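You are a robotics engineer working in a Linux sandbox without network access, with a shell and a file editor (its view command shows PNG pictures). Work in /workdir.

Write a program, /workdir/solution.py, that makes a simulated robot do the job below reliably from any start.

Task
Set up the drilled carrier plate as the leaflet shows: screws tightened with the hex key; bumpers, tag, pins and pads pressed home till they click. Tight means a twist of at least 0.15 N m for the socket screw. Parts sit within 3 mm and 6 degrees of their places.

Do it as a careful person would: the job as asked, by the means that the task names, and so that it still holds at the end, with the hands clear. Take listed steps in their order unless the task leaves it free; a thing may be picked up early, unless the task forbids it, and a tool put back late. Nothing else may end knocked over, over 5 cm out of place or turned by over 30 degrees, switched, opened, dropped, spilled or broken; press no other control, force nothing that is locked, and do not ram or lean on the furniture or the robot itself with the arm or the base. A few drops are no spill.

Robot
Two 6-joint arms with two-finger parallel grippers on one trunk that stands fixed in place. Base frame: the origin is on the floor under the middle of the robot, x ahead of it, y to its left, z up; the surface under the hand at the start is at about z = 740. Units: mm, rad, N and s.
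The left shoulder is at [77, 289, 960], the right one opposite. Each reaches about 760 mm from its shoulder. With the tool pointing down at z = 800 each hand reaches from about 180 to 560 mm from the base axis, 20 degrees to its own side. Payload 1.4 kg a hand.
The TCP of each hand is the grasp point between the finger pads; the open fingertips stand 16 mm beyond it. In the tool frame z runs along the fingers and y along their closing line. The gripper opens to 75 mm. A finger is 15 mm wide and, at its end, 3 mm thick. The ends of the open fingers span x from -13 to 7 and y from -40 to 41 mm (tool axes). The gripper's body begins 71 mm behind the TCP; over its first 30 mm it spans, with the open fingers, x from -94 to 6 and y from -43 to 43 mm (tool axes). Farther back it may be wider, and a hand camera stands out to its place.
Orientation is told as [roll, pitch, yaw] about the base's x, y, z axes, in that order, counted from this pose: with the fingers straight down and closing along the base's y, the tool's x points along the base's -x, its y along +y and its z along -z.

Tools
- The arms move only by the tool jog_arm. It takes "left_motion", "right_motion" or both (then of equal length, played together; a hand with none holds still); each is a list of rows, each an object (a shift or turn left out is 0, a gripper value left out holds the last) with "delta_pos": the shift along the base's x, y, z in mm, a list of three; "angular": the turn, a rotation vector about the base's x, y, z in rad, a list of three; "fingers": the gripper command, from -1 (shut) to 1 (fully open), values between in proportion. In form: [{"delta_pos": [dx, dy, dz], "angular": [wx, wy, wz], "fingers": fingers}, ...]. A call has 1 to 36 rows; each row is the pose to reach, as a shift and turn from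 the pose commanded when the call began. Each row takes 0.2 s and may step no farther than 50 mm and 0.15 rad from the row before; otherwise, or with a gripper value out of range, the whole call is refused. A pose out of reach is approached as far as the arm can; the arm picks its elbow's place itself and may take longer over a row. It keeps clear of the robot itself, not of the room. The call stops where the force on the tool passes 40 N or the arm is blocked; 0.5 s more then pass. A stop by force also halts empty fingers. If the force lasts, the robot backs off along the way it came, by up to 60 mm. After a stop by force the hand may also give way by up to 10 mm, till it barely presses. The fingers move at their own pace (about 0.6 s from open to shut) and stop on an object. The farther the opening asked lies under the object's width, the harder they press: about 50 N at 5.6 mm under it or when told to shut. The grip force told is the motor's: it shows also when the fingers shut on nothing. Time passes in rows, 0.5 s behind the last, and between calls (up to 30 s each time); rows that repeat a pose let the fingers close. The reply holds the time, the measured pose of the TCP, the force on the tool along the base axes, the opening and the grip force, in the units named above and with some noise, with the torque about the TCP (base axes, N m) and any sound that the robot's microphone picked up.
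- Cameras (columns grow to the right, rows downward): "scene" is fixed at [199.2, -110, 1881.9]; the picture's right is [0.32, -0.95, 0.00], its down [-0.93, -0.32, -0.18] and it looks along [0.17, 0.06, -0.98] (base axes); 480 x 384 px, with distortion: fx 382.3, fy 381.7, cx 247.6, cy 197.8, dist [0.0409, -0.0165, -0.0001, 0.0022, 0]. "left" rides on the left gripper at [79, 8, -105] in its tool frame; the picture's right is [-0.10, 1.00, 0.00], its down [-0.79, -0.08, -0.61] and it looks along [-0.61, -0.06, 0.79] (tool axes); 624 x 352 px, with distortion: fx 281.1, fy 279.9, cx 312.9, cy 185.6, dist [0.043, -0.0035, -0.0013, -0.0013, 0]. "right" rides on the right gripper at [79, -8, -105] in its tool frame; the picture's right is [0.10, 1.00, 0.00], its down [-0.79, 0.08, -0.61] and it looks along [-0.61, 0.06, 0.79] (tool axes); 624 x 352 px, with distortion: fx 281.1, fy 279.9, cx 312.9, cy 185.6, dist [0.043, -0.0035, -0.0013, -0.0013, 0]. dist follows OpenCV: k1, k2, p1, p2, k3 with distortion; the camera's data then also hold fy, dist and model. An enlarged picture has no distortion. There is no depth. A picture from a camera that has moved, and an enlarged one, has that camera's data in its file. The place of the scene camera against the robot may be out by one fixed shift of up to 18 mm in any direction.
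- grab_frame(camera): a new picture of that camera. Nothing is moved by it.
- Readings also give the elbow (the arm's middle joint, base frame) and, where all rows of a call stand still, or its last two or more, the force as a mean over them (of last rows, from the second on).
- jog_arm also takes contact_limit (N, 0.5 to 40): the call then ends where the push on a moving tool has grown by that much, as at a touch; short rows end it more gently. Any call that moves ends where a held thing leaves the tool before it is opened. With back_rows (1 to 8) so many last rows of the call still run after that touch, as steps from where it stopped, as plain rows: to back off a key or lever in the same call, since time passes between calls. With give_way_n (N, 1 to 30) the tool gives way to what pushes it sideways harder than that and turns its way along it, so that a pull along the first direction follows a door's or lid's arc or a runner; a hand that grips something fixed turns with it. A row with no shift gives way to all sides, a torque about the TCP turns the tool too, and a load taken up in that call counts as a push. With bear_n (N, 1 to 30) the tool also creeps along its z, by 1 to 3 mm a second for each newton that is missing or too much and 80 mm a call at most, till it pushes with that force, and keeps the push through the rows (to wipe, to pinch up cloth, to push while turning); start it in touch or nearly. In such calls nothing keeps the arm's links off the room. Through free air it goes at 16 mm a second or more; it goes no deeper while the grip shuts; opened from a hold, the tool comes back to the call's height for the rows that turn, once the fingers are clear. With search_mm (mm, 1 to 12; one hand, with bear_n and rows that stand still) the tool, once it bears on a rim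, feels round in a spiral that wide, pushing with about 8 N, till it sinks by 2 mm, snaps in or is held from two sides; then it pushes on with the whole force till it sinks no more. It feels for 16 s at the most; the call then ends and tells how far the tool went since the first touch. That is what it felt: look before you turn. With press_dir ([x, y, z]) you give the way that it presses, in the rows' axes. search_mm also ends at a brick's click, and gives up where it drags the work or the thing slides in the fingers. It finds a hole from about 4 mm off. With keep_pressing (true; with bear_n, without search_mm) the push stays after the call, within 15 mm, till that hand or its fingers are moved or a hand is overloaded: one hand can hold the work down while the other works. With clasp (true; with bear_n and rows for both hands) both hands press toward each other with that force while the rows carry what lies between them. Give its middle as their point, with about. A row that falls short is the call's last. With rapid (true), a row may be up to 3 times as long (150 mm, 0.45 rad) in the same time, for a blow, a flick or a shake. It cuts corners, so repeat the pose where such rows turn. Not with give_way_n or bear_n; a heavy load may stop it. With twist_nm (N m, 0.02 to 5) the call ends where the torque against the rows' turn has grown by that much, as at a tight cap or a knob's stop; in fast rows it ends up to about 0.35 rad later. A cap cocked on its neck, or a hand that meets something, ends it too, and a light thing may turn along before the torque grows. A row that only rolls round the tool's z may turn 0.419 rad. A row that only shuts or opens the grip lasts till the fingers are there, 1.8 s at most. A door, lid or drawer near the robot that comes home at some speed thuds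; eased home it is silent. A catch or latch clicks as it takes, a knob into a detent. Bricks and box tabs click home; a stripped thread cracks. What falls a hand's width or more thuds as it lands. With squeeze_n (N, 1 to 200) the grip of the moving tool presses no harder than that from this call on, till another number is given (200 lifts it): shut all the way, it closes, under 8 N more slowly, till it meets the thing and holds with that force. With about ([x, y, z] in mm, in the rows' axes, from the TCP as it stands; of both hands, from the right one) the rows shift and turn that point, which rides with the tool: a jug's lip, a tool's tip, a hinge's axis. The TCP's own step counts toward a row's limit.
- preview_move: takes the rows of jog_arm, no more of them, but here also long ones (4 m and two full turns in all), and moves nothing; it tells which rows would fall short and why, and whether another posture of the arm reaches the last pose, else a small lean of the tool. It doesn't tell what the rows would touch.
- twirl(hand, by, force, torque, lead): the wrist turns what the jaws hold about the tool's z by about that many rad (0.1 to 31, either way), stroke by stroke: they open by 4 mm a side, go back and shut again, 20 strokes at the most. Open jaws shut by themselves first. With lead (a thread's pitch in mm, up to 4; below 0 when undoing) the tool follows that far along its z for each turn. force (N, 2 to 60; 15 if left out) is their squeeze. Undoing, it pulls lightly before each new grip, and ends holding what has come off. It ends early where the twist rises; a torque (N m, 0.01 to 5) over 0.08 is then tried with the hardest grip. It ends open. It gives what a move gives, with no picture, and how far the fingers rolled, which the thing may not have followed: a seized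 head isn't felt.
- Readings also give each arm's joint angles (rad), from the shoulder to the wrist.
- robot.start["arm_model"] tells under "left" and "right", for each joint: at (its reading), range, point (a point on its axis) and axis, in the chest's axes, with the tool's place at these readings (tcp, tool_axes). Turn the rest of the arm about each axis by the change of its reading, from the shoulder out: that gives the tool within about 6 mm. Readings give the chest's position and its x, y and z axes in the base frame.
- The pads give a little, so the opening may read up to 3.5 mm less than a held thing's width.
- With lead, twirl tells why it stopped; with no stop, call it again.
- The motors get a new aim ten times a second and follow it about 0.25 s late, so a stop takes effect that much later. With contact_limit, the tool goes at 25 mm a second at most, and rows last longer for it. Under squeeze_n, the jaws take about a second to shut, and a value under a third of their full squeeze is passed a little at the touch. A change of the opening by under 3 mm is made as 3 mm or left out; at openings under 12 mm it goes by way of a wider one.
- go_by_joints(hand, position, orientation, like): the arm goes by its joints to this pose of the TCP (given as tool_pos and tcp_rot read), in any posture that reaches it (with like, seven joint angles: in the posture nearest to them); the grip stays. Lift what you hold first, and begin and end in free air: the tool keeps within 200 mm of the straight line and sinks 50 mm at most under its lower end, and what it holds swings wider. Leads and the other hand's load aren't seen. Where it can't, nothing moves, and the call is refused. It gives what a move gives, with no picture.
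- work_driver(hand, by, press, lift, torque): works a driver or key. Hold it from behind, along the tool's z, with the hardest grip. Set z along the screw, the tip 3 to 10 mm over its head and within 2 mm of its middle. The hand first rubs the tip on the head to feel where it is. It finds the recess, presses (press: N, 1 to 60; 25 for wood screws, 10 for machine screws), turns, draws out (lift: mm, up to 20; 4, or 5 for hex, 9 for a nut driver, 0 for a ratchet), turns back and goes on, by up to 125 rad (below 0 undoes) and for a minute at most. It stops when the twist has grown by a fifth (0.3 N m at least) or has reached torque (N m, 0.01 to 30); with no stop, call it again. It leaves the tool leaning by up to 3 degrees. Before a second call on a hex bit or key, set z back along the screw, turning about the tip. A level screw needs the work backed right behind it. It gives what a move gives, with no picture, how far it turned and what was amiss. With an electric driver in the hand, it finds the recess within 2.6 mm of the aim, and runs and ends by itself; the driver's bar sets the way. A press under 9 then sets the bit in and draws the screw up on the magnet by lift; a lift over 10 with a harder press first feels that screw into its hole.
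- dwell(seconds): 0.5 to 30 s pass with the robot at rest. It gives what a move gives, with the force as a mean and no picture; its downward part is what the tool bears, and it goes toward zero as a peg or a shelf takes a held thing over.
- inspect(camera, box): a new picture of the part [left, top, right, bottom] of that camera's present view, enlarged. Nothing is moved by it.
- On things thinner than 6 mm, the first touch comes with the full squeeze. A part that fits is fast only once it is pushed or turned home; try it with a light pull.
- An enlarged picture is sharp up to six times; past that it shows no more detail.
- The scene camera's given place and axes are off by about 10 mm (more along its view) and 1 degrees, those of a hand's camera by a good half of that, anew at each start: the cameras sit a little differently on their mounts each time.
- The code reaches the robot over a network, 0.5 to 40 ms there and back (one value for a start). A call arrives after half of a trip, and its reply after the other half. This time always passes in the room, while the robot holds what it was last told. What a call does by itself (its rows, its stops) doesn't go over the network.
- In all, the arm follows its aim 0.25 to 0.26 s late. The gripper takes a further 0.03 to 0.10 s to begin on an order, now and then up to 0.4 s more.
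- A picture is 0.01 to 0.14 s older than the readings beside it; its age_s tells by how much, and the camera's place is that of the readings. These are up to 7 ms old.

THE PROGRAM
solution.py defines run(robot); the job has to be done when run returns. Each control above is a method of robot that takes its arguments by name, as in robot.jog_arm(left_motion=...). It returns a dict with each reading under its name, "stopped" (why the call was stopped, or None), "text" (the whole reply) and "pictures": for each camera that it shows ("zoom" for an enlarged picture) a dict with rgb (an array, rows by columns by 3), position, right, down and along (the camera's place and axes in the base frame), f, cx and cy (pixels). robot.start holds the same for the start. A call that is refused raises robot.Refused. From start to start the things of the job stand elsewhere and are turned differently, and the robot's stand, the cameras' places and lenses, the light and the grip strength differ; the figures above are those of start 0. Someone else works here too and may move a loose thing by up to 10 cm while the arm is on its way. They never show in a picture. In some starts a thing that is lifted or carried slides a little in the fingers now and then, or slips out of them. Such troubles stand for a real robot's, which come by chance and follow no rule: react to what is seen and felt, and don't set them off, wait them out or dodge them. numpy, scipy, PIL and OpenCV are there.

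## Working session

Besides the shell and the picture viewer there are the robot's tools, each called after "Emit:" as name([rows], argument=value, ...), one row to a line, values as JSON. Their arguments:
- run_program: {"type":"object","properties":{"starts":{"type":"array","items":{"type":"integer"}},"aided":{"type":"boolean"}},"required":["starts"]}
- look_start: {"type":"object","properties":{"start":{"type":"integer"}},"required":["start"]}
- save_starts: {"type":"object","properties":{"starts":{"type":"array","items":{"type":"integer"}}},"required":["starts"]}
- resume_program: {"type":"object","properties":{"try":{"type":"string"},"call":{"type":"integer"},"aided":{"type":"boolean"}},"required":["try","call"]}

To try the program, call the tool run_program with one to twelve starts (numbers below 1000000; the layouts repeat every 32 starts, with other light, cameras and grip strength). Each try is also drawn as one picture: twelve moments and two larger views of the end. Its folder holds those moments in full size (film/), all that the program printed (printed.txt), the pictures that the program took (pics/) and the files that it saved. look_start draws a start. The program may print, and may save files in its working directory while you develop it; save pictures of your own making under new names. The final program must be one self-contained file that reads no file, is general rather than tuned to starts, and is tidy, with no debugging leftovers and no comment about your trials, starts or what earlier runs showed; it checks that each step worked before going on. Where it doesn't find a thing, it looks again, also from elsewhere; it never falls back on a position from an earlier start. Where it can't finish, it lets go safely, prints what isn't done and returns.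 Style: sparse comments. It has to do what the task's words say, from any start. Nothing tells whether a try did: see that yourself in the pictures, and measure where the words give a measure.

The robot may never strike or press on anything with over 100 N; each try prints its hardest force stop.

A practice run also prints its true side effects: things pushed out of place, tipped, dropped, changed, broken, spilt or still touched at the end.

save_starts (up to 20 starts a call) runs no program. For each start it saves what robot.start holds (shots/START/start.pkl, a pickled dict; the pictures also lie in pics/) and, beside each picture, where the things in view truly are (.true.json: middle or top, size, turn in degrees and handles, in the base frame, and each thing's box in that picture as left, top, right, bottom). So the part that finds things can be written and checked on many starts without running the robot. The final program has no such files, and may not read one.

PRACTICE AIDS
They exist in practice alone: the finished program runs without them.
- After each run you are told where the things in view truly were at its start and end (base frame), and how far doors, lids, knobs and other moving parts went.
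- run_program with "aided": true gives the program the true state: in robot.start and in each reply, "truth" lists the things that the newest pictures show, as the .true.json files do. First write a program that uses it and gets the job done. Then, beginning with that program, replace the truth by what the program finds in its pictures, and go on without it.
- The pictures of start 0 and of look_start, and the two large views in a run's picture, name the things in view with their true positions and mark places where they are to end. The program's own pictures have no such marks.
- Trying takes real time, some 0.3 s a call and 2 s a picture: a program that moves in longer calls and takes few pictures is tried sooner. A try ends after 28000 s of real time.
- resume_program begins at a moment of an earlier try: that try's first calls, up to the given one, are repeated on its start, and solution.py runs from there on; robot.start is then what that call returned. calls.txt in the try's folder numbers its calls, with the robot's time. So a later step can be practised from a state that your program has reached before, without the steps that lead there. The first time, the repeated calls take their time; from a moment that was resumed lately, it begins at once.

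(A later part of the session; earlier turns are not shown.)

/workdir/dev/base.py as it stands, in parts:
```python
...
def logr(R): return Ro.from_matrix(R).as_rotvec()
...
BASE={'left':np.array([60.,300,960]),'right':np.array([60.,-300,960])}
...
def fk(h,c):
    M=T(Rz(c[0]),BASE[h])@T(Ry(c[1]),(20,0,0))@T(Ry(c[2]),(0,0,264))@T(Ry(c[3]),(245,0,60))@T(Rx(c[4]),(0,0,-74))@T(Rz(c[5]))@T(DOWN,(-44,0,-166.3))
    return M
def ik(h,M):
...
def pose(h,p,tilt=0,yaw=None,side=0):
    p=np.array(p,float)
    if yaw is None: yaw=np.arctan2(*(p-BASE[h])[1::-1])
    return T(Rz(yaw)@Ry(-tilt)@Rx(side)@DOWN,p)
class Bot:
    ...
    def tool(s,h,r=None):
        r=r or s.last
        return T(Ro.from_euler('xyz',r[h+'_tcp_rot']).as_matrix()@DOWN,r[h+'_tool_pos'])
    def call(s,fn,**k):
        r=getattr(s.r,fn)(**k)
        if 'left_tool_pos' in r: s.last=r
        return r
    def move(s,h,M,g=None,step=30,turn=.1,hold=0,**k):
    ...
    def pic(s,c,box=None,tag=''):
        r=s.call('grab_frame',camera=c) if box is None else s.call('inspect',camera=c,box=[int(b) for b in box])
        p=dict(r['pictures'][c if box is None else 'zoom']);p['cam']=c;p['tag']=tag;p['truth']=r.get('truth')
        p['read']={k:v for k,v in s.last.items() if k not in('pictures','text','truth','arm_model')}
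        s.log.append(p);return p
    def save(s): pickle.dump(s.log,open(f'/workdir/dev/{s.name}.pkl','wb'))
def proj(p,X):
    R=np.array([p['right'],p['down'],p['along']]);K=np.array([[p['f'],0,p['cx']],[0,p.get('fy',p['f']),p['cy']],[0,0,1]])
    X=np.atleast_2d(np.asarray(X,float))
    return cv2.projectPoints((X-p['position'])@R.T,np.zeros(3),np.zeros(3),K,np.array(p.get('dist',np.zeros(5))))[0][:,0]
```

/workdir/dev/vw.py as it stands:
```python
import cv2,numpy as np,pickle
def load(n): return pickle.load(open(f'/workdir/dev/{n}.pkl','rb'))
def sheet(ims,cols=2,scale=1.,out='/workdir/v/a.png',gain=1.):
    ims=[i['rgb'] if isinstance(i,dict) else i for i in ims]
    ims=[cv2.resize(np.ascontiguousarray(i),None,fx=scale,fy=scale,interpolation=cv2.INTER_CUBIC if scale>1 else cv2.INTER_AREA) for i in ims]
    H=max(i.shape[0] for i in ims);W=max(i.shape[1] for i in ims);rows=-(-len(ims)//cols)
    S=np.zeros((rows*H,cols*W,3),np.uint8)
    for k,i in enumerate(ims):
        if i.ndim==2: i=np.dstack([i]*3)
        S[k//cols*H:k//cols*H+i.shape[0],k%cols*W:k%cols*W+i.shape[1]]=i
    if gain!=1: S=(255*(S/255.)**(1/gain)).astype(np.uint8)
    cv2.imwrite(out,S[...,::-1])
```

Emit:
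run_program(starts=[0,3,30], aided=true)

```text
start 0: the program ran to its end; ended at 60 s after 55 calls; force stops 0; side effects: none; picture: runs/005_start0/film.png
truly, at the start (base frame, mm): tall rest post middle [414.0, 237.0, 776.0], turned -124.0 degrees; tall rest post middle [291.0, 165.0, 776.0], turned 169.0 degrees; short rest post middle [289.0, 355.0, 766.0], turned 116.0 degrees; short rest post middle [275.0, 302.0, 766.0], turned -35.0 degrees; end guide middle [464.0, -449.0, 749.0], turned -19.0 degrees; end guide middle [655.0, -388.0, 749.0], turned 153.0 degrees; rest pad middle [597.0, -49.0, 747.0], turned 4.0 degrees; rest pad middle [496.0, -141.0, 747.0], turned 92.0 degrees; rest pad middle [340.0, -182.0, 755.0], turned 68.0 degrees; rest pad middle [280.0, -227.0, 747.0], turned -113.0 degrees; thin locating pin middle [407.0, 338.0, 792.0], turned -89.0 degrees; thick locating pin middle [350.0, 500.0, 752.0], turned 113.0 degrees; round data tag middle [442.0, 457.0, 751.0], turned 156.0 degrees; corner bumper middle [413.0, -359.0, 757.0], turned 11.0 degrees; corner bumper middle [498.0, -195.0, 749.0], turned 140.0 degrees; corner bumper middle [572.0, -209.0, 749.0], turned -111.0 degrees
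truly, at the end (base frame, mm): tall rest post middle [414.0, 237.0, 776.0], turned -124.0 degrees; tall rest post middle [291.0, 165.0, 776.0], turned 169.0 degrees; short rest post middle [289.0, 355.0, 766.0], turned 116.0 degrees; short rest post middle [275.0, 302.0, 766.0], turned -35.0 degrees; end guide middle [464.0, -449.0, 749.0], turned -19.0 degrees; end guide middle [655.0, -388.0, 749.0], turned 153.0 degrees; rest pad middle [597.0, -49.0, 747.0], turned 4.0 degrees; rest pad middle [496.0, -141.0, 747.0], turned 92.0 degrees; rest pad middle [340.0, -182.0, 755.0], turned 68.0 degrees; rest pad middle [280.0, -227.0, 747.0], turned -113.0 degrees; thin locating pin middle [407.0, 338.0, 792.0], turned -89.0 degrees; thick locating pin middle [350.0, 500.0, 752.0], turned 113.0 degrees; round data tag middle [442.0, 457.0, 751.0], turned 156.0 degrees; corner bumper middle [413.0, -359.0, 757.0], turned 11.0 degrees; corner bumper middle [498.0, -195.0, 749.0], turned 140.0 degrees; corner bumper middle [572.0, -209.0, 749.0], turned -111.0 degrees
Fri Dec 25 13:01:50 2026
Fri Dec 25 13:02:39 2026 60.3

start 3: the program ran to its end; ended at 48 s after 42 calls; force stops 0; side effects: none; picture: runs/005_start3/film.png
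truly, at the start (base frame, mm): tall rest post middle [481.0, 454.0, 776.0], turned 47.0 degrees; tall rest post middle [671.0, 17.0, 776.0], turned 165.0 degrees; short rest post middle [388.0, 455.0, 766.0], turned 85.0 degrees; short rest post middle [658.0, 90.0, 766.0], turned -135.0 degrees; end guide middle [336.0, -87.0, 749.0], turned -8.0 degrees; end guide middle [643.0, -232.0, 749.0], turned 11.0 degrees; rest pad middle [364.0, -13.0, 747.0], turned -139.0 degrees; rest pad middle [396.0, -481.0, 747.0], turned -130.0 degrees; rest pad middle [657.0, -322.0, 747.0], turned -167.0 degrees; rest pad middle [540.0, -322.0, 747.0], turned -164.0 degrees; thin locating pin middle [455.0, 280.0, 792.0], turned -90.0 degrees; thick locating pin middle [365.0, 143.0, 752.0], turned 133.0 degrees; round data tag middle [452.0, 391.0, 751.0], turned -149.0 degrees; corner bumper middle [313.0, -247.0, 749.0], turned -26.0 degrees; corner bumper middle [660.0, -32.0, 749.0], turned 86.0 degrees; corner bumper middle [707.0, -328.0, 749.0], turned 81.0 degrees
truly, at the end (base frame, mm): tall rest post middle [481.0, 454.0, 776.0], turned 47.0 degrees; tall rest post middle [671.0, 17.0, 776.0], turned 165.0 degrees; short rest post middle [388.0, 455.0, 766.0], turned 85.0 degrees; short rest post middle [658.0, 90.0, 766.0], turned -135.0 degrees; end guide middle [336.0, -87.0, 749.0], turned -8.0 degrees; end guide middle [643.0, -232.0, 749.0], turned 11.0 degrees; rest pad middle [364.0, -13.0, 747.0], turned -139.0 degrees; rest pad middle [396.0, -481.0, 747.0], turned -130.0 degrees; rest pad middle [657.0, -322.0, 747.0], turned -167.0 degrees; rest pad middle [540.0, -322.0, 747.0], turned -164.0 degrees; thin locating pin middle [455.0, 280.0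, 792.0], turned -90.0 degrees; thick locating pin middle [365.0, 143.0, 752.0], turned 133.0 degrees; round data tag middle [452.0, 391.0, 751.0], turned -149.0 degrees; corner bumper middle [313.0, -247.0, 749.0], turned -26.0 degrees; corner bumper middle [660.0, -32.0, 749.0], turned 86.0 degrees; corner bumper middle [707.0, -328.0, 749.0], turned 81.0 degrees
Fri Dec 25 13:01:51 2026
Fri Dec 25 13:02:30 2026 47.6

start 30: the program ran to its end; ended at 48 s after 42 calls; force stops 0; side effects: none; picture: runs/005_start30/film.png
truly, at the start (base frame, mm): tall rest post middle [367.0, 462.0, 750.0], turned 0.0 degrees; tall rest post middle [606.0, 92.0, 776.0], turned 175.0 degrees; short rest post middle [304.0, 439.0, 766.0], turned -118.0 degrees; short rest post middle [322.0, -1.0, 766.0], turned 7.0 degrees; end guide middle [534.0, -204.0, 749.0], turned 105.0 degrees; end guide middle [522.0, -272.0, 749.0], turned -99.0 degrees; rest pad middle [660.0, -209.0, 747.0], turned -122.0 degrees; rest pad middle [609.0, 26.0, 747.0], turned -43.0 degrees; rest pad middle [302.0, -98.0, 747.0], turned -39.0 degrees; rest pad middle [366.0, -282.0, 755.0], turned 59.0 degrees; thin locating pin middle [420.0, 337.0, 792.0], turned -93.0 degrees; thick locating pin middle [316.0, 307.0, 752.0], turned -105.0 degrees; round data tag middle [321.0, 207.0, 751.0], turned 21.0 degrees; corner bumper middle [673.0, -286.0, 749.0], turned 166.0 degrees; corner bumper middle [358.0, -180.0, 757.0], turned -38.0 degrees; corner bumper middle [608.0, -243.0, 749.0], turned -94.0 degrees
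truly, at the end (base frame, mm): tall rest post middle [367.0, 462.0, 750.0], turned 0.0 degrees; tall rest post middle [606.0, 92.0, 776.0], turned 175.0 degrees; short rest post middle [304.0, 439.0, 766.0], turned -118.0 degrees; short rest post middle [322.0, -1.0, 766.0], turned 7.0 degrees; end guide middle [534.0, -204.0, 749.0], turned 105.0 degrees; end guide middle [522.0, -272.0, 749.0], turned -99.0 degrees; rest pad middle [660.0, -209.0, 747.0], turned -122.0 degrees; rest pad middle [609.0, 26.0, 747.0], turned -43.0 degrees; rest pad middle [302.0, -98.0, 747.0], turned -39.0 degrees; rest pad middle [366.0, -282.0, 755.0], turned 59.0 degrees; thin locating pin middle [420.0, 337.0, 792.0], turned -93.0 degrees; thick locating pin middle [316.0, 307.0, 752.0], turned -105.0 degrees; round data tag middle [321.0, 207.0, 751.0], turned 21.0 degrees; corner bumper middle [673.0, -286.0, 749.0], turned 166.0 degrees; corner bumper middle [358.0, -180.0, 757.0], turned -38.0 degrees; corner bumper middle [608.0, -243.0, 749.0], turned -94.0 degrees
Fri Dec 25 13:01:49 2026
Fri Dec 25 13:02:25 2026 47.7
```

```bash
cd /workdir/dev; python3 -c "
from vw import *
L=load('ex2_0');sheet([p for p in L if p['tag']=='g'],4,1.,gain=1.6)
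sheet([p for n in (0,3,30) for p in load(f'ex2_{n}') if p['tag'].endswith(' z')],6,.5,gain=1.4,out='../v/b.png')
"
```

```text
Traceback (most recent call last):
  File "<string>", line 4, in <module>
    sheet([p for n in (0,3,30) for p in load(f'ex2_{n}') if p['tag'].endswith(' z')],6,.5,gain=1.4,out='../v/b.png')
    ~~~~~^^^^^^^^^^^^^^^^^^^^^^^^^^^^^^^^^^^^^^^^^^^^^^^^^^^^^^^^^^^^^^^^^^^^^^^^^^^^^^^^^^^^^^^^^^^^^^^^^^^^^^^^^^^
  File "/workdir/dev/vw.py", line 6, in sheet
    H=max(i.shape[0] for i in ims);W=max(i.shape[1] for i in ims);rows=-(-len(ims)//cols)
ValueError: max() iterable argument is empty
```

View /workdir/v/a.png

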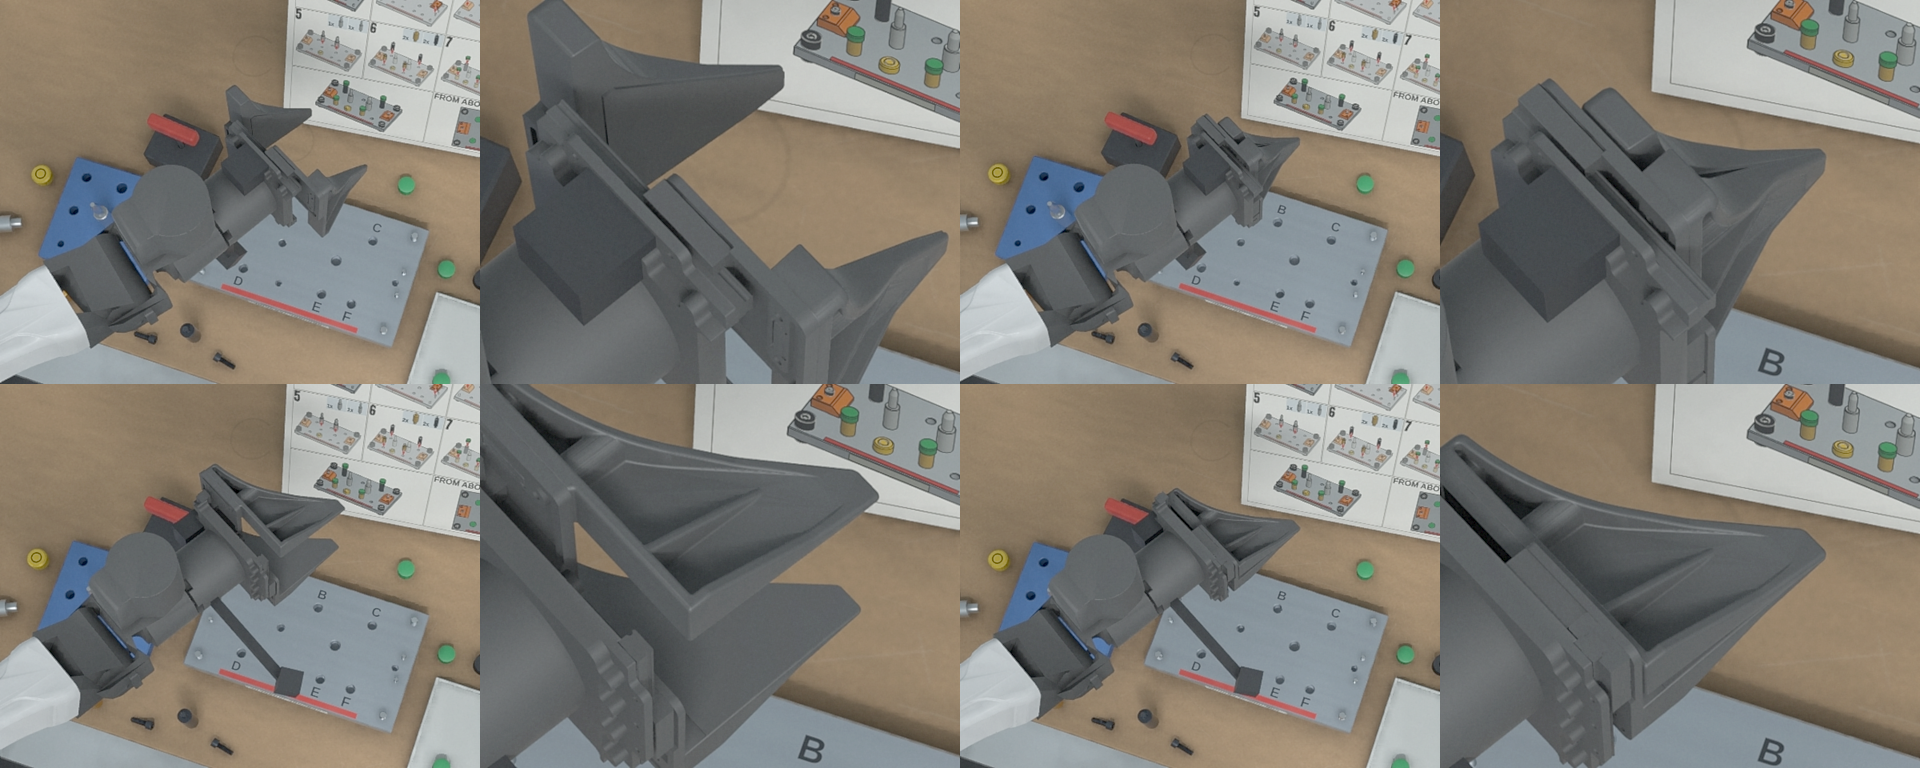

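View /workdir/v/b.png

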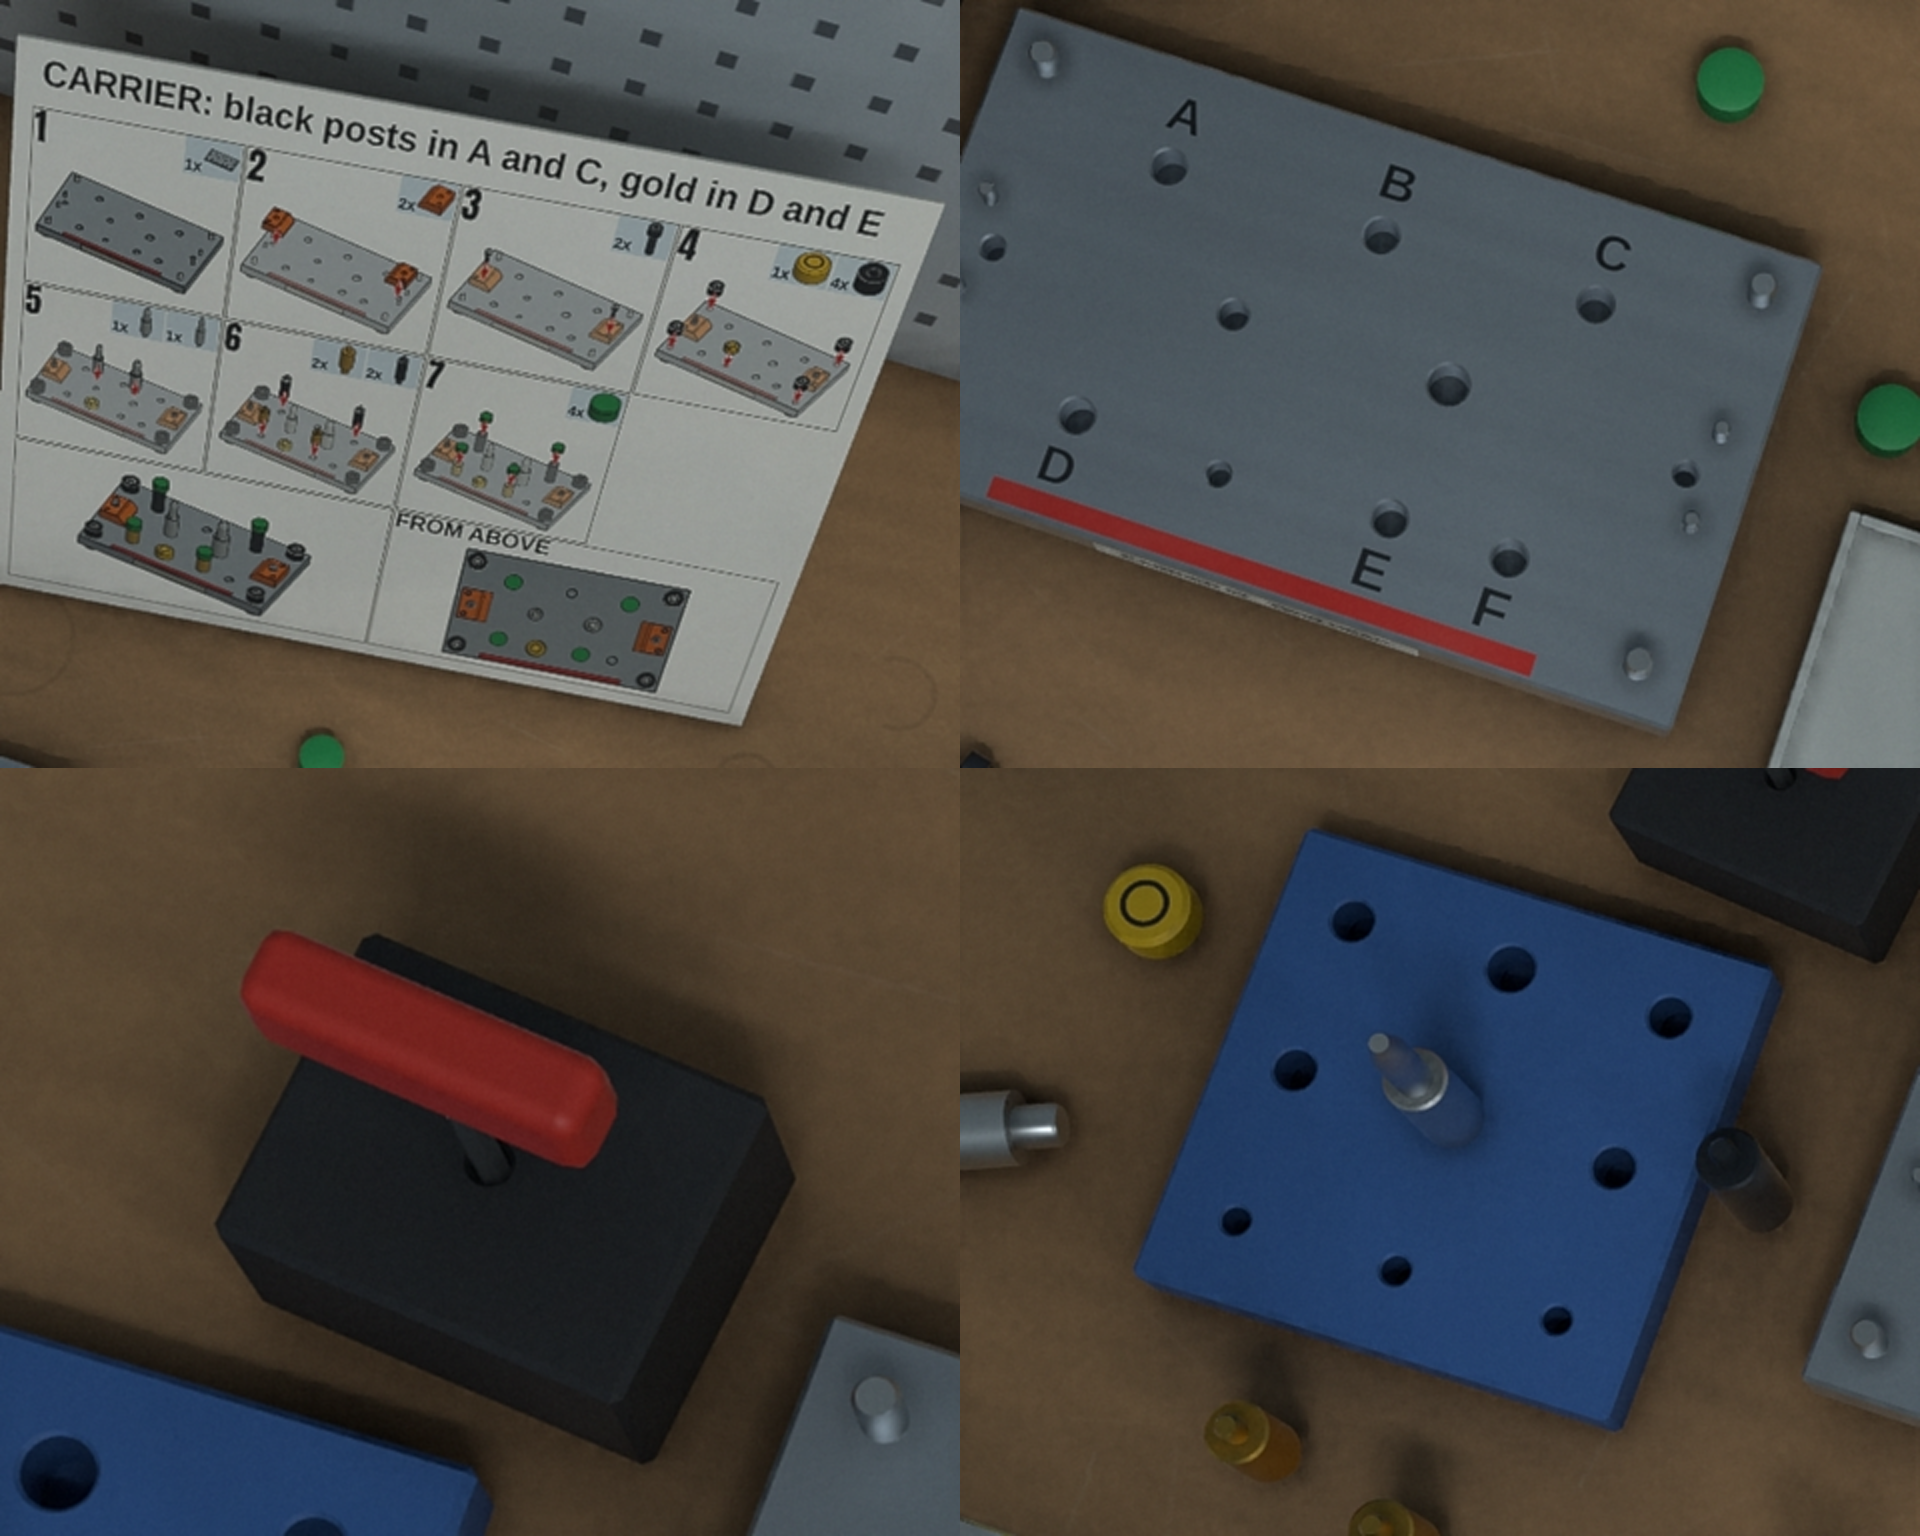

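```bash
cd /workdir
cat > solution.py <<'E'
import sys,os; sys.path.insert(0,'/workdir/dev')
from base import *
def run(robot):
    n=os.getcwd().split('start')[-1]
    b=Bot(robot,'ex3_'+n)
    if n in('0','3','30'):
      b.move('right',pose('right',[260,-480,980]));b.move('left',pose('left',[330,250,1000],0,0),g=1)
      seen=set();ts=list(robot.start['truth'])
      if n=='0': ts+=[dict(name='screw',centre=[268,105,745]),dict(name='key',centre=[545,290,800])]
      for t in ts:
        if t['name'] in seen: continue
        p=np.array(t['centre']);h='left' if p[1]>0 else 'right'
        if np.linalg.norm((p-BASE[h])[:2])>490: continue
        seen.add(t['name'])
        b.move(h,pose(h,b.tool(h)[:3,3]*[1,1,0]+[0,0,920]))
        for tilt,back in ((-.1,0),(.55,70)):
            M=pose(h,p*[1,1,0]+[0,0,880 if t['name']!='key' else 920],tilt);M[:3,3]+=M[:3,0]*[1,1,0]*back
            b.move(h,M,g=1);q=b.pic(h,tag=t['name'])
            c=proj(q,p)[0];k=80 if 'pin' in t['name'] or 'post' in t['name'] else 140 if t['name']=='key' else 56
            try: b.pic(h,[max(c[0]-k,0),max(c[1]-k*.56,0),min(c[0]+k,624),min(c[1]+k*.56,352)],tag=t['name']+' z')
            except robot.Refused as e: pass
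      b.save();return
    rng=np.random.default_rng(int(n));rec=[]
    C={h:b.tool(h) for h in BASE}
    def go(h,Ms,tag):
        rows=[dict(delta_pos=(M[:3,3]-C[h][:3,3]).tolist(),angular=logr(M[:3,:3]@C[h][:3,:3].T).tolist()) for M in Ms]
        r=b.call('jog_arm',**{h+'_motion':rows});C[h]=Ms[-1];rec.append((h,tag,C[h],b.tool(h),r[h+'_joint angles'],r[h+'_wrist_force'],r['t'],r['stopped']))
    for h,p,t in (('left',[450,150,880],0),('left',[600,150,880],.45),('right',[330,-200,880],0)):
        c0=ik(h,C[h])[0];c1=ik(h,pose(h,p,t))[0]
        go(h,[fk(h,c0+(c1-c0)*i/20) for i in range(1,21)],'big')
        go(h,[C[h]],'wait');go(h,[C[h]]*10,'wait')
        for s in [*range(1,8),*range(6,-8,-1),*range(-6,1)]:
            go(h,[fk(h,c1+s*.004*np.array([1,1,1,2,2,2]))],'ramp')
        for k in range(8):
            c=c1+rng.normal(0,.01,6)
            go(h,[fk(h,c+a*np.array([1,1,1,1.5,1.5,1.5])) for a in (.025,.025,-.018,-.018,.012,.012,-.008,-.008,.004,0)],'dither')
    pickle.dump(rec,open(f'/workdir/dev/ex3_{n}.pkl','wb'))
E

```

```text
(no output)
```

Emit:
run_program(starts=[0,30,1,2], aided=true)

```text
start 0: the program ran to its end; ended at 58 s after 72 calls; force stops 0; side effects: none; picture: runs/006_start0/film.png
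truly, at the start (base frame, mm): tall rest post middle [414.0, 237.0, 776.0], turned -124.0 degrees; tall rest post middle [291.0, 165.0, 776.0], turned 169.0 degrees; short rest post middle [289.0, 355.0, 766.0], turned 116.0 degrees; short rest post middle [275.0, 302.0, 766.0], turned -35.0 degrees; end guide middle [464.0, -449.0, 749.0], turned -19.0 degrees; end guide middle [655.0, -388.0, 749.0], turned 153.0 degrees; rest pad middle [597.0, -49.0, 747.0], turned 4.0 degrees; rest pad middle [496.0, -141.0, 747.0], turned 92.0 degrees; rest pad middle [340.0, -182.0, 755.0], turned 68.0 degrees; rest pad middle [280.0, -227.0, 747.0], turned -113.0 degrees; thin locating pin middle [407.0, 338.0, 792.0], turned -89.0 degrees; thick locating pin middle [350.0, 500.0, 752.0], turned 113.0 degrees; round data tag middle [442.0, 457.0, 751.0], turned 156.0 degrees; corner bumper middle [413.0, -359.0, 757.0], turned 11.0 degrees; corner bumper middle [498.0, -195.0, 749.0], turned 140.0 degrees; corner bumper middle [572.0, -209.0, 749.0], turned -111.0 degrees
truly, at the end (base frame, mm): tall rest post middle [414.0, 237.0, 776.0], turned -124.0 degrees; tall rest post middle [291.0, 165.0, 776.0], turned 169.0 degrees; short rest post middle [289.0, 355.0, 766.0], turned 116.0 degrees; short rest post middle [275.0, 302.0, 766.0], turned -35.0 degrees; end guide middle [464.0, -449.0, 749.0], turned -19.0 degrees; end guide middle [655.0, -388.0, 749.0], turned 153.0 degrees; rest pad middle [597.0, -49.0, 747.0], turned 4.0 degrees; rest pad middle [496.0, -141.0, 747.0], turned 92.0 degrees; rest pad middle [340.0, -182.0, 755.0], turned 68.0 degrees; rest pad middle [280.0, -227.0, 747.0], turned -113.0 degrees; thin locating pin middle [407.0, 338.0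, 792.0], turned -89.0 degrees; thick locating pin middle [350.0, 500.0, 752.0], turned 113.0 degrees; corner bumper middle [413.0, -359.0, 757.0], turned 11.0 degrees; corner bumper middle [498.0, -195.0, 749.0], turned 140.0 degrees; corner bumper middle [572.0, -209.0, 749.0], turned -111.0 degrees; corner bumper middle [279.0, -86.0, 749.0], turned 45.0 degrees

start 30: the program ran to its end; ended at 47 s after 58 calls; force stops 0; side effects: none; picture: runs/006_start30/film.png
truly, at the start (base frame, mm): tall rest post middle [367.0, 462.0, 750.0], turned 0.0 degrees; tall rest post middle [606.0, 92.0, 776.0], turned 175.0 degrees; short rest post middle [304.0, 439.0, 766.0], turned -118.0 degrees; short rest post middle [322.0, -1.0, 766.0], turned 7.0 degrees; end guide middle [534.0, -204.0, 749.0], turned 105.0 degrees; end guide middle [522.0, -272.0, 749.0], turned -99.0 degrees; rest pad middle [660.0, -209.0, 747.0], turned -122.0 degrees; rest pad middle [609.0, 26.0, 747.0], turned -43.0 degrees; rest pad middle [302.0, -98.0, 747.0], turned -39.0 degrees; rest pad middle [366.0, -282.0, 755.0], turned 59.0 degrees; thin locating pin middle [420.0, 337.0, 792.0], turned -93.0 degrees; thick locating pin middle [316.0, 307.0, 752.0], turned -105.0 degrees; round data tag middle [321.0, 207.0, 751.0], turned 21.0 degrees; corner bumper middle [673.0, -286.0, 749.0], turned 166.0 degrees; corner bumper middle [358.0, -180.0, 757.0], turned -38.0 degrees; corner bumper middle [608.0, -243.0, 749.0], turned -94.0 degrees
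truly, at the end (base frame, mm): tall rest post middle [367.0, 462.0, 750.0], turned 0.0 degrees; tall rest post middle [606.0, 92.0, 776.0], turned 175.0 degrees; short rest post middle [304.0, 439.0, 766.0], turned -118.0 degrees; short rest post middle [322.0, -1.0, 766.0], turned 7.0 degrees; end guide middle [534.0, -204.0, 749.0], turned 105.0 degrees; end guide middle [522.0, -272.0, 749.0], turned -99.0 degrees; rest pad middle [660.0, -209.0, 747.0], turned -122.0 degrees; rest pad middle [609.0, 26.0, 747.0], turned -43.0 degrees; rest pad middle [302.0, -98.0, 747.0], turned -39.0 degrees; rest pad middle [366.0, -282.0, 755.0], turned 59.0 degrees; thin locating pin middle [420.0, 337.0, 792.0], turned -93.0 degrees; thick locating pin middle [316.0, 307.0, 752.0], turned -105.0 degrees; round data tag middle [321.0, 207.0, 751.0], turned 21.0 degrees; corner bumper middle [673.0, -286.0, 749.0], turned 166.0 degrees; corner bumper middle [358.0, -180.0, 757.0], turned -38.0 degrees; corner bumper middle [608.0, -243.0, 749.0], turned -94.0 degrees

start 1: the program crashed; ended at 28 s after 32 calls; force stops 0; side effects: none; picture: runs/006_start1/film.png
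truly, at the start (base frame, mm): tall rest post middle [346.0, 155.0, 776.0], turned 49.0 degrees; tall rest post middle [630.0, 102.0, 776.0], turned 17.0 degrees; short rest post middle [634.0, 42.0, 766.0], turned -161.0 degrees; short rest post middle [329.0, -52.0, 766.0], turned -28.0 degrees; end guide middle [589.0, -251.0, 749.0], turned 69.0 degrees; end guide middle [715.0, -404.0, 749.0], turned -98.0 degrees; rest pad middle [638.0, -349.0, 747.0], turned 13.0 degrees; rest pad middle [358.0, -150.0, 747.0], turned -36.0 degrees; rest pad middle [479.0, -446.0, 755.0], turned 80.0 degrees; rest pad middle [318.0, -374.0, 747.0], turned -8.0 degrees; thin locating pin middle [484.0, 213.0, 792.0], turned -91.0 degrees; thick locating pin middle [427.0, 357.0, 752.0], turned 14.0 degrees; round data tag middle [467.0, 418.0, 751.0], turned -27.0 degrees; corner bumper middle [689.0, -342.0, 749.0], turned -42.0 degrees; corner bumper middle [331.0, -316.0, 749.0], turned 161.0 degrees; corner bumper middle [460.0, -571.0, 749.0], turned 93.0 degrees
truly, at the end (base frame, mm): tall rest post middle [346.0, 155.0, 776.0], turned 49.0 degrees; tall rest post middle [630.0, 102.0, 776.0], turned 17.0 degrees; short rest post middle [634.0, 42.0, 766.0], turned -161.0 degrees; short rest post middle [329.0, -52.0, 766.0], turned -28.0 degrees; end guide middle [589.0, -251.0, 749.0], turned 69.0 degrees; end guide middle [715.0, -404.0, 749.0], turned -98.0 degrees; rest pad middle [638.0, -349.0, 747.0], turned 13.0 degrees; rest pad middle [358.0, -150.0, 747.0], turned -36.0 degrees; rest pad middle [479.0, -446.0, 755.0], turned 80.0 degrees; rest pad middle [318.0, -374.0, 747.0], turned -8.0 degrees; thin locating pin middle [484.0, 213.0, 792.0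], turned -91.0 degrees; thick locating pin middle [427.0, 357.0, 752.0], turned 14.0 degrees; round data tag middle [467.0, 418.0, 751.0], turned -27.0 degrees; corner bumper middle [689.0, -342.0, 749.0], turned -42.0 degrees; corner bumper middle [331.0, -316.0, 749.0], turned 161.0 degrees; corner bumper middle [460.0, -571.0, 749.0], turned 93.0 degrees
Traceback (most recent call last):
  File "solution.py", line 36, in run
    go(h,[fk(h,c+a*np.array([1,1,1,1.5,1.5,1.5])) for a in (.025,.025,-.018,-.018,.012,.012,-.008,-.008,.004,0)],'dither')
    ~~^^^^^^^^^^^^^^^^^^^^^^^^^^^^^^^^^^^^^^^^^^^^^^^^^^^^^^^^^^^^^^^^^^^^^^^^^^^^^^^^^^^^^^^^^^^^^^^^^^^^^^^^^^^^^^^^^^^^
  File "solution.py", line 27, in go
    r=b.call('jog_arm',**{h+'_motion':rows});C[h]=Ms[-1];rec.append((h,tag,C[h],b.tool(h),r[h+'_joint angles'],r[h+'_wrist_force'],r['t'],r['stopped']))
  File "/workdir/dev/base.py", line 44, in call
    r=getattr(s.r,fn)(**k)
Refused: row 3 steps farther than a row can; nothing moved

start 2: the program crashed; ended at 28 s after 32 calls; force stops 0; side effects: none; picture: runs/006_start2/film.png
truly, at the start (base frame, mm): tall rest post middle [378.0, 228.0, 776.0], turned -94.0 degrees; tall rest post middle [348.0, 35.0, 776.0], turned -137.0 degrees; short rest post middle [350.0, 307.0, 766.0], turned -11.0 degrees; short rest post middle [352.0, 172.0, 766.0], turned -82.0 degrees; end guide middle [466.0, -428.0, 749.0], turned -17.0 degrees; end guide middle [579.0, -262.0, 749.0], turned -5.0 degrees; rest pad middle [362.0, -437.0, 747.0], turned -135.0 degrees; rest pad middle [485.0, -209.0, 755.0], turned -102.0 degrees; rest pad middle [332.0, -243.0, 747.0], turned -134.0 degrees; rest pad middle [545.0, -152.0, 747.0], turned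 98.0 degrees; thin locating pin middle [465.0, 347.0, 792.0], turned -85.0 degrees; thick locating pin middle [308.0, 351.0, 752.0], turned 86.0 degrees; round data tag middle [333.0, 120.0, 751.0], turned -125.0 degrees; corner bumper middle [323.0, -55.0, 749.0], turned 33.0 degrees; corner bumper middle [612.0, -147.0, 749.0], turned 43.0 degrees; corner bumper middle [724.0, -324.0, 749.0], turned 57.0 degrees
truly, at the end (base frame, mm): tall rest post middle [378.0, 228.0, 776.0], turned -94.0 degrees; tall rest post middle [348.0, 35.0, 776.0], turned -137.0 degrees; short rest post middle [350.0, 307.0, 766.0], turned -11.0 degrees; short rest post middle [352.0, 172.0, 766.0], turned -82.0 degrees; end guide middle [466.0, -428.0, 749.0], turned -17.0 degrees; end guide middle [579.0, -262.0, 749.0], turned -5.0 degrees; rest pad middle [362.0, -437.0, 747.0], turned -135.0 degrees; rest pad middle [485.0, -209.0, 755.0], turned -102.0 degrees; rest pad middle [332.0, -243.0, 747.0], turned -134.0 degrees; rest pad middle [545.0, -152.0, 747.0], turned 98.0 degrees; thin locating pin middle [465.0, 347.0, 792.0], turned -85.0 degrees; thick locating pin middle [308.0, 351.0, 752.0], turned 86.0 degrees; round data tag middle [333.0, 120.0, 751.0], turned -125.0 degrees; corner bumper middle [323.0, -55.0, 749.0], turned 33.0 degrees; corner bumper middle [612.0, -147.0, 749.0], turned 43.0 degrees; corner bumper middle [724.0, -324.0, 749.0], turned 57.0 degrees
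Traceback (most recent call last):
  File "solution.py", line 36, in run
    go(h,[fk(h,c+a*np.array([1,1,1,1.5,1.5,1.5])) for a in (.025,.025,-.018,-.018,.012,.012,-.008,-.008,.004,0)],'dither')
    ~~^^^^^^^^^^^^^^^^^^^^^^^^^^^^^^^^^^^^^^^^^^^^^^^^^^^^^^^^^^^^^^^^^^^^^^^^^^^^^^^^^^^^^^^^^^^^^^^^^^^^^^^^^^^^^^^^^^^^
  File "solution.py", line 27, in go
    r=b.call('jog_arm',**{h+'_motion':rows});C[h]=Ms[-1];rec.append((h,tag,C[h],b.tool(h),r[h+'_joint angles'],r[h+'_wrist_force'],r['t'],r['stopped']))
  File "/workdir/dev/base.py", line 44, in call
    r=getattr(s.r,fn)(**k)
Refused: row 3 steps farther than a row can; nothing moved
```

```bash
cd /workdir/dev; python3 -c "
from vw import *
from base import *
sheet([p for p in load('ex3_0') if p['tag'].endswith(' z')]+[p for p in load('ex3_30') if p['tag'].endswith(' z') and ('tag' in p['tag'] or 'tall' in p['tag'])],4,.75,gain=1.4,out='../v/b.png')
import matplotlib
" 2>&1 | tail -1; python3 -c "
from vw import *
from base import *
np.set_printoptions(precision=1)
for h,tag,C,M,q,f,t,st in load('ex3_1')[:39]:
    print(tag,t,(ik(h,C)[0]-ik(h,M)[0])*1000,(C-M)[:3,3],f)
for n in (1,2):
  R=load(f'ex3_{n}')
  for k in range(3):
    E=np.array([(ik(h,C)[0]-ik(h,M)[0])*1000 for h,tag,C,M,*_ in R[39*k:39*k+39]]);P=np.array([(C-M)[:3,3] for h,tag,C,M,*_ in R[39*k:39*k+39]])
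    print(n,k,'hi',E[3:31].max(0),'lo',E[3:31].min(0),'dith',E[31:].mean(0),E[31:].std(0),P[31:].std(0))
"
```

```text
ModuleNotFoundError: No module named 'matplotlib'Traceback (most recent call last):
  File "<string>", line 5, in <module>
    for h,tag,C,M,q,f,t,st in load('ex3_1')[:39]:
                              ~~~~^^^^^^^^^
  File "/workdir/dev/vw.py", line 2, in load
    def load(n): return pickle.load(open(f'/workdir/dev/{n}.pkl','rb'))
                                    ~~~~^^^^^^^^^^^^^^^^^^^^^^^^^^^^^^
FileNotFoundError: [Errno 2] No such file or directory: '/workdir/dev/ex3_1.pkl'
```

View /workdir/v/b.png

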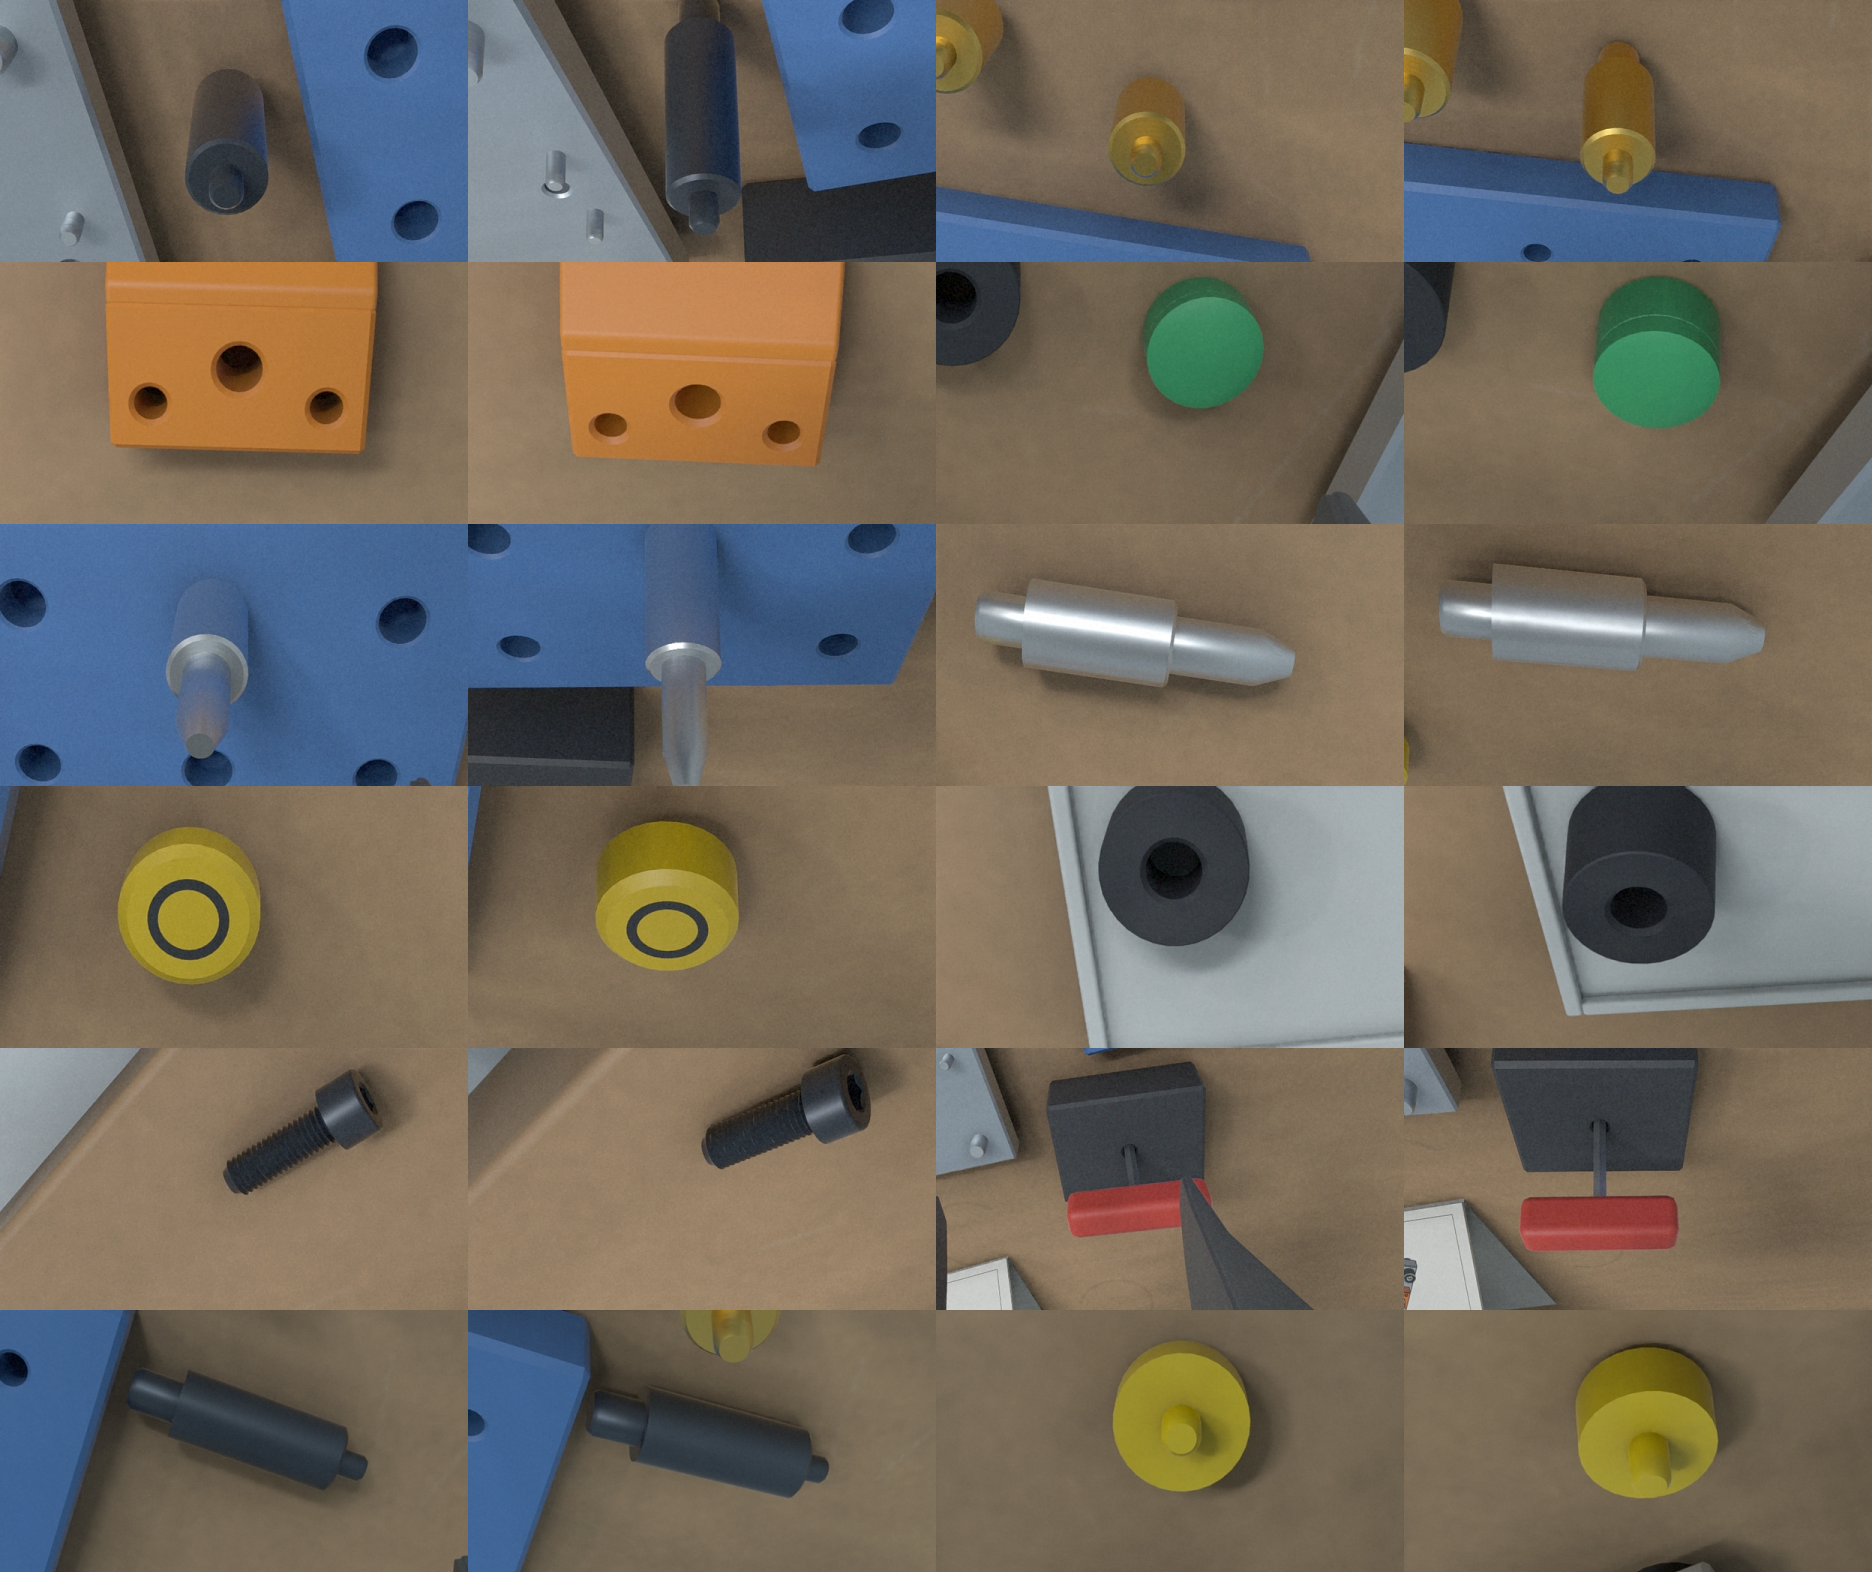

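```bash
cd /workdir; sed -i 's/a\*np.array(\[1,1,1,1.5,1.5,1.5\])) for a in (.025,.025,-.018,-.018,.012,.012,-.008,-.008,.004,0)/a*np.array([1,1,-1,1.5,1.5,1.5])) for a in (.02,.02,-.014,-.014,.010,.010,-.007,-.007,.004,0)/' solution.py
```

```text
(no output)
```

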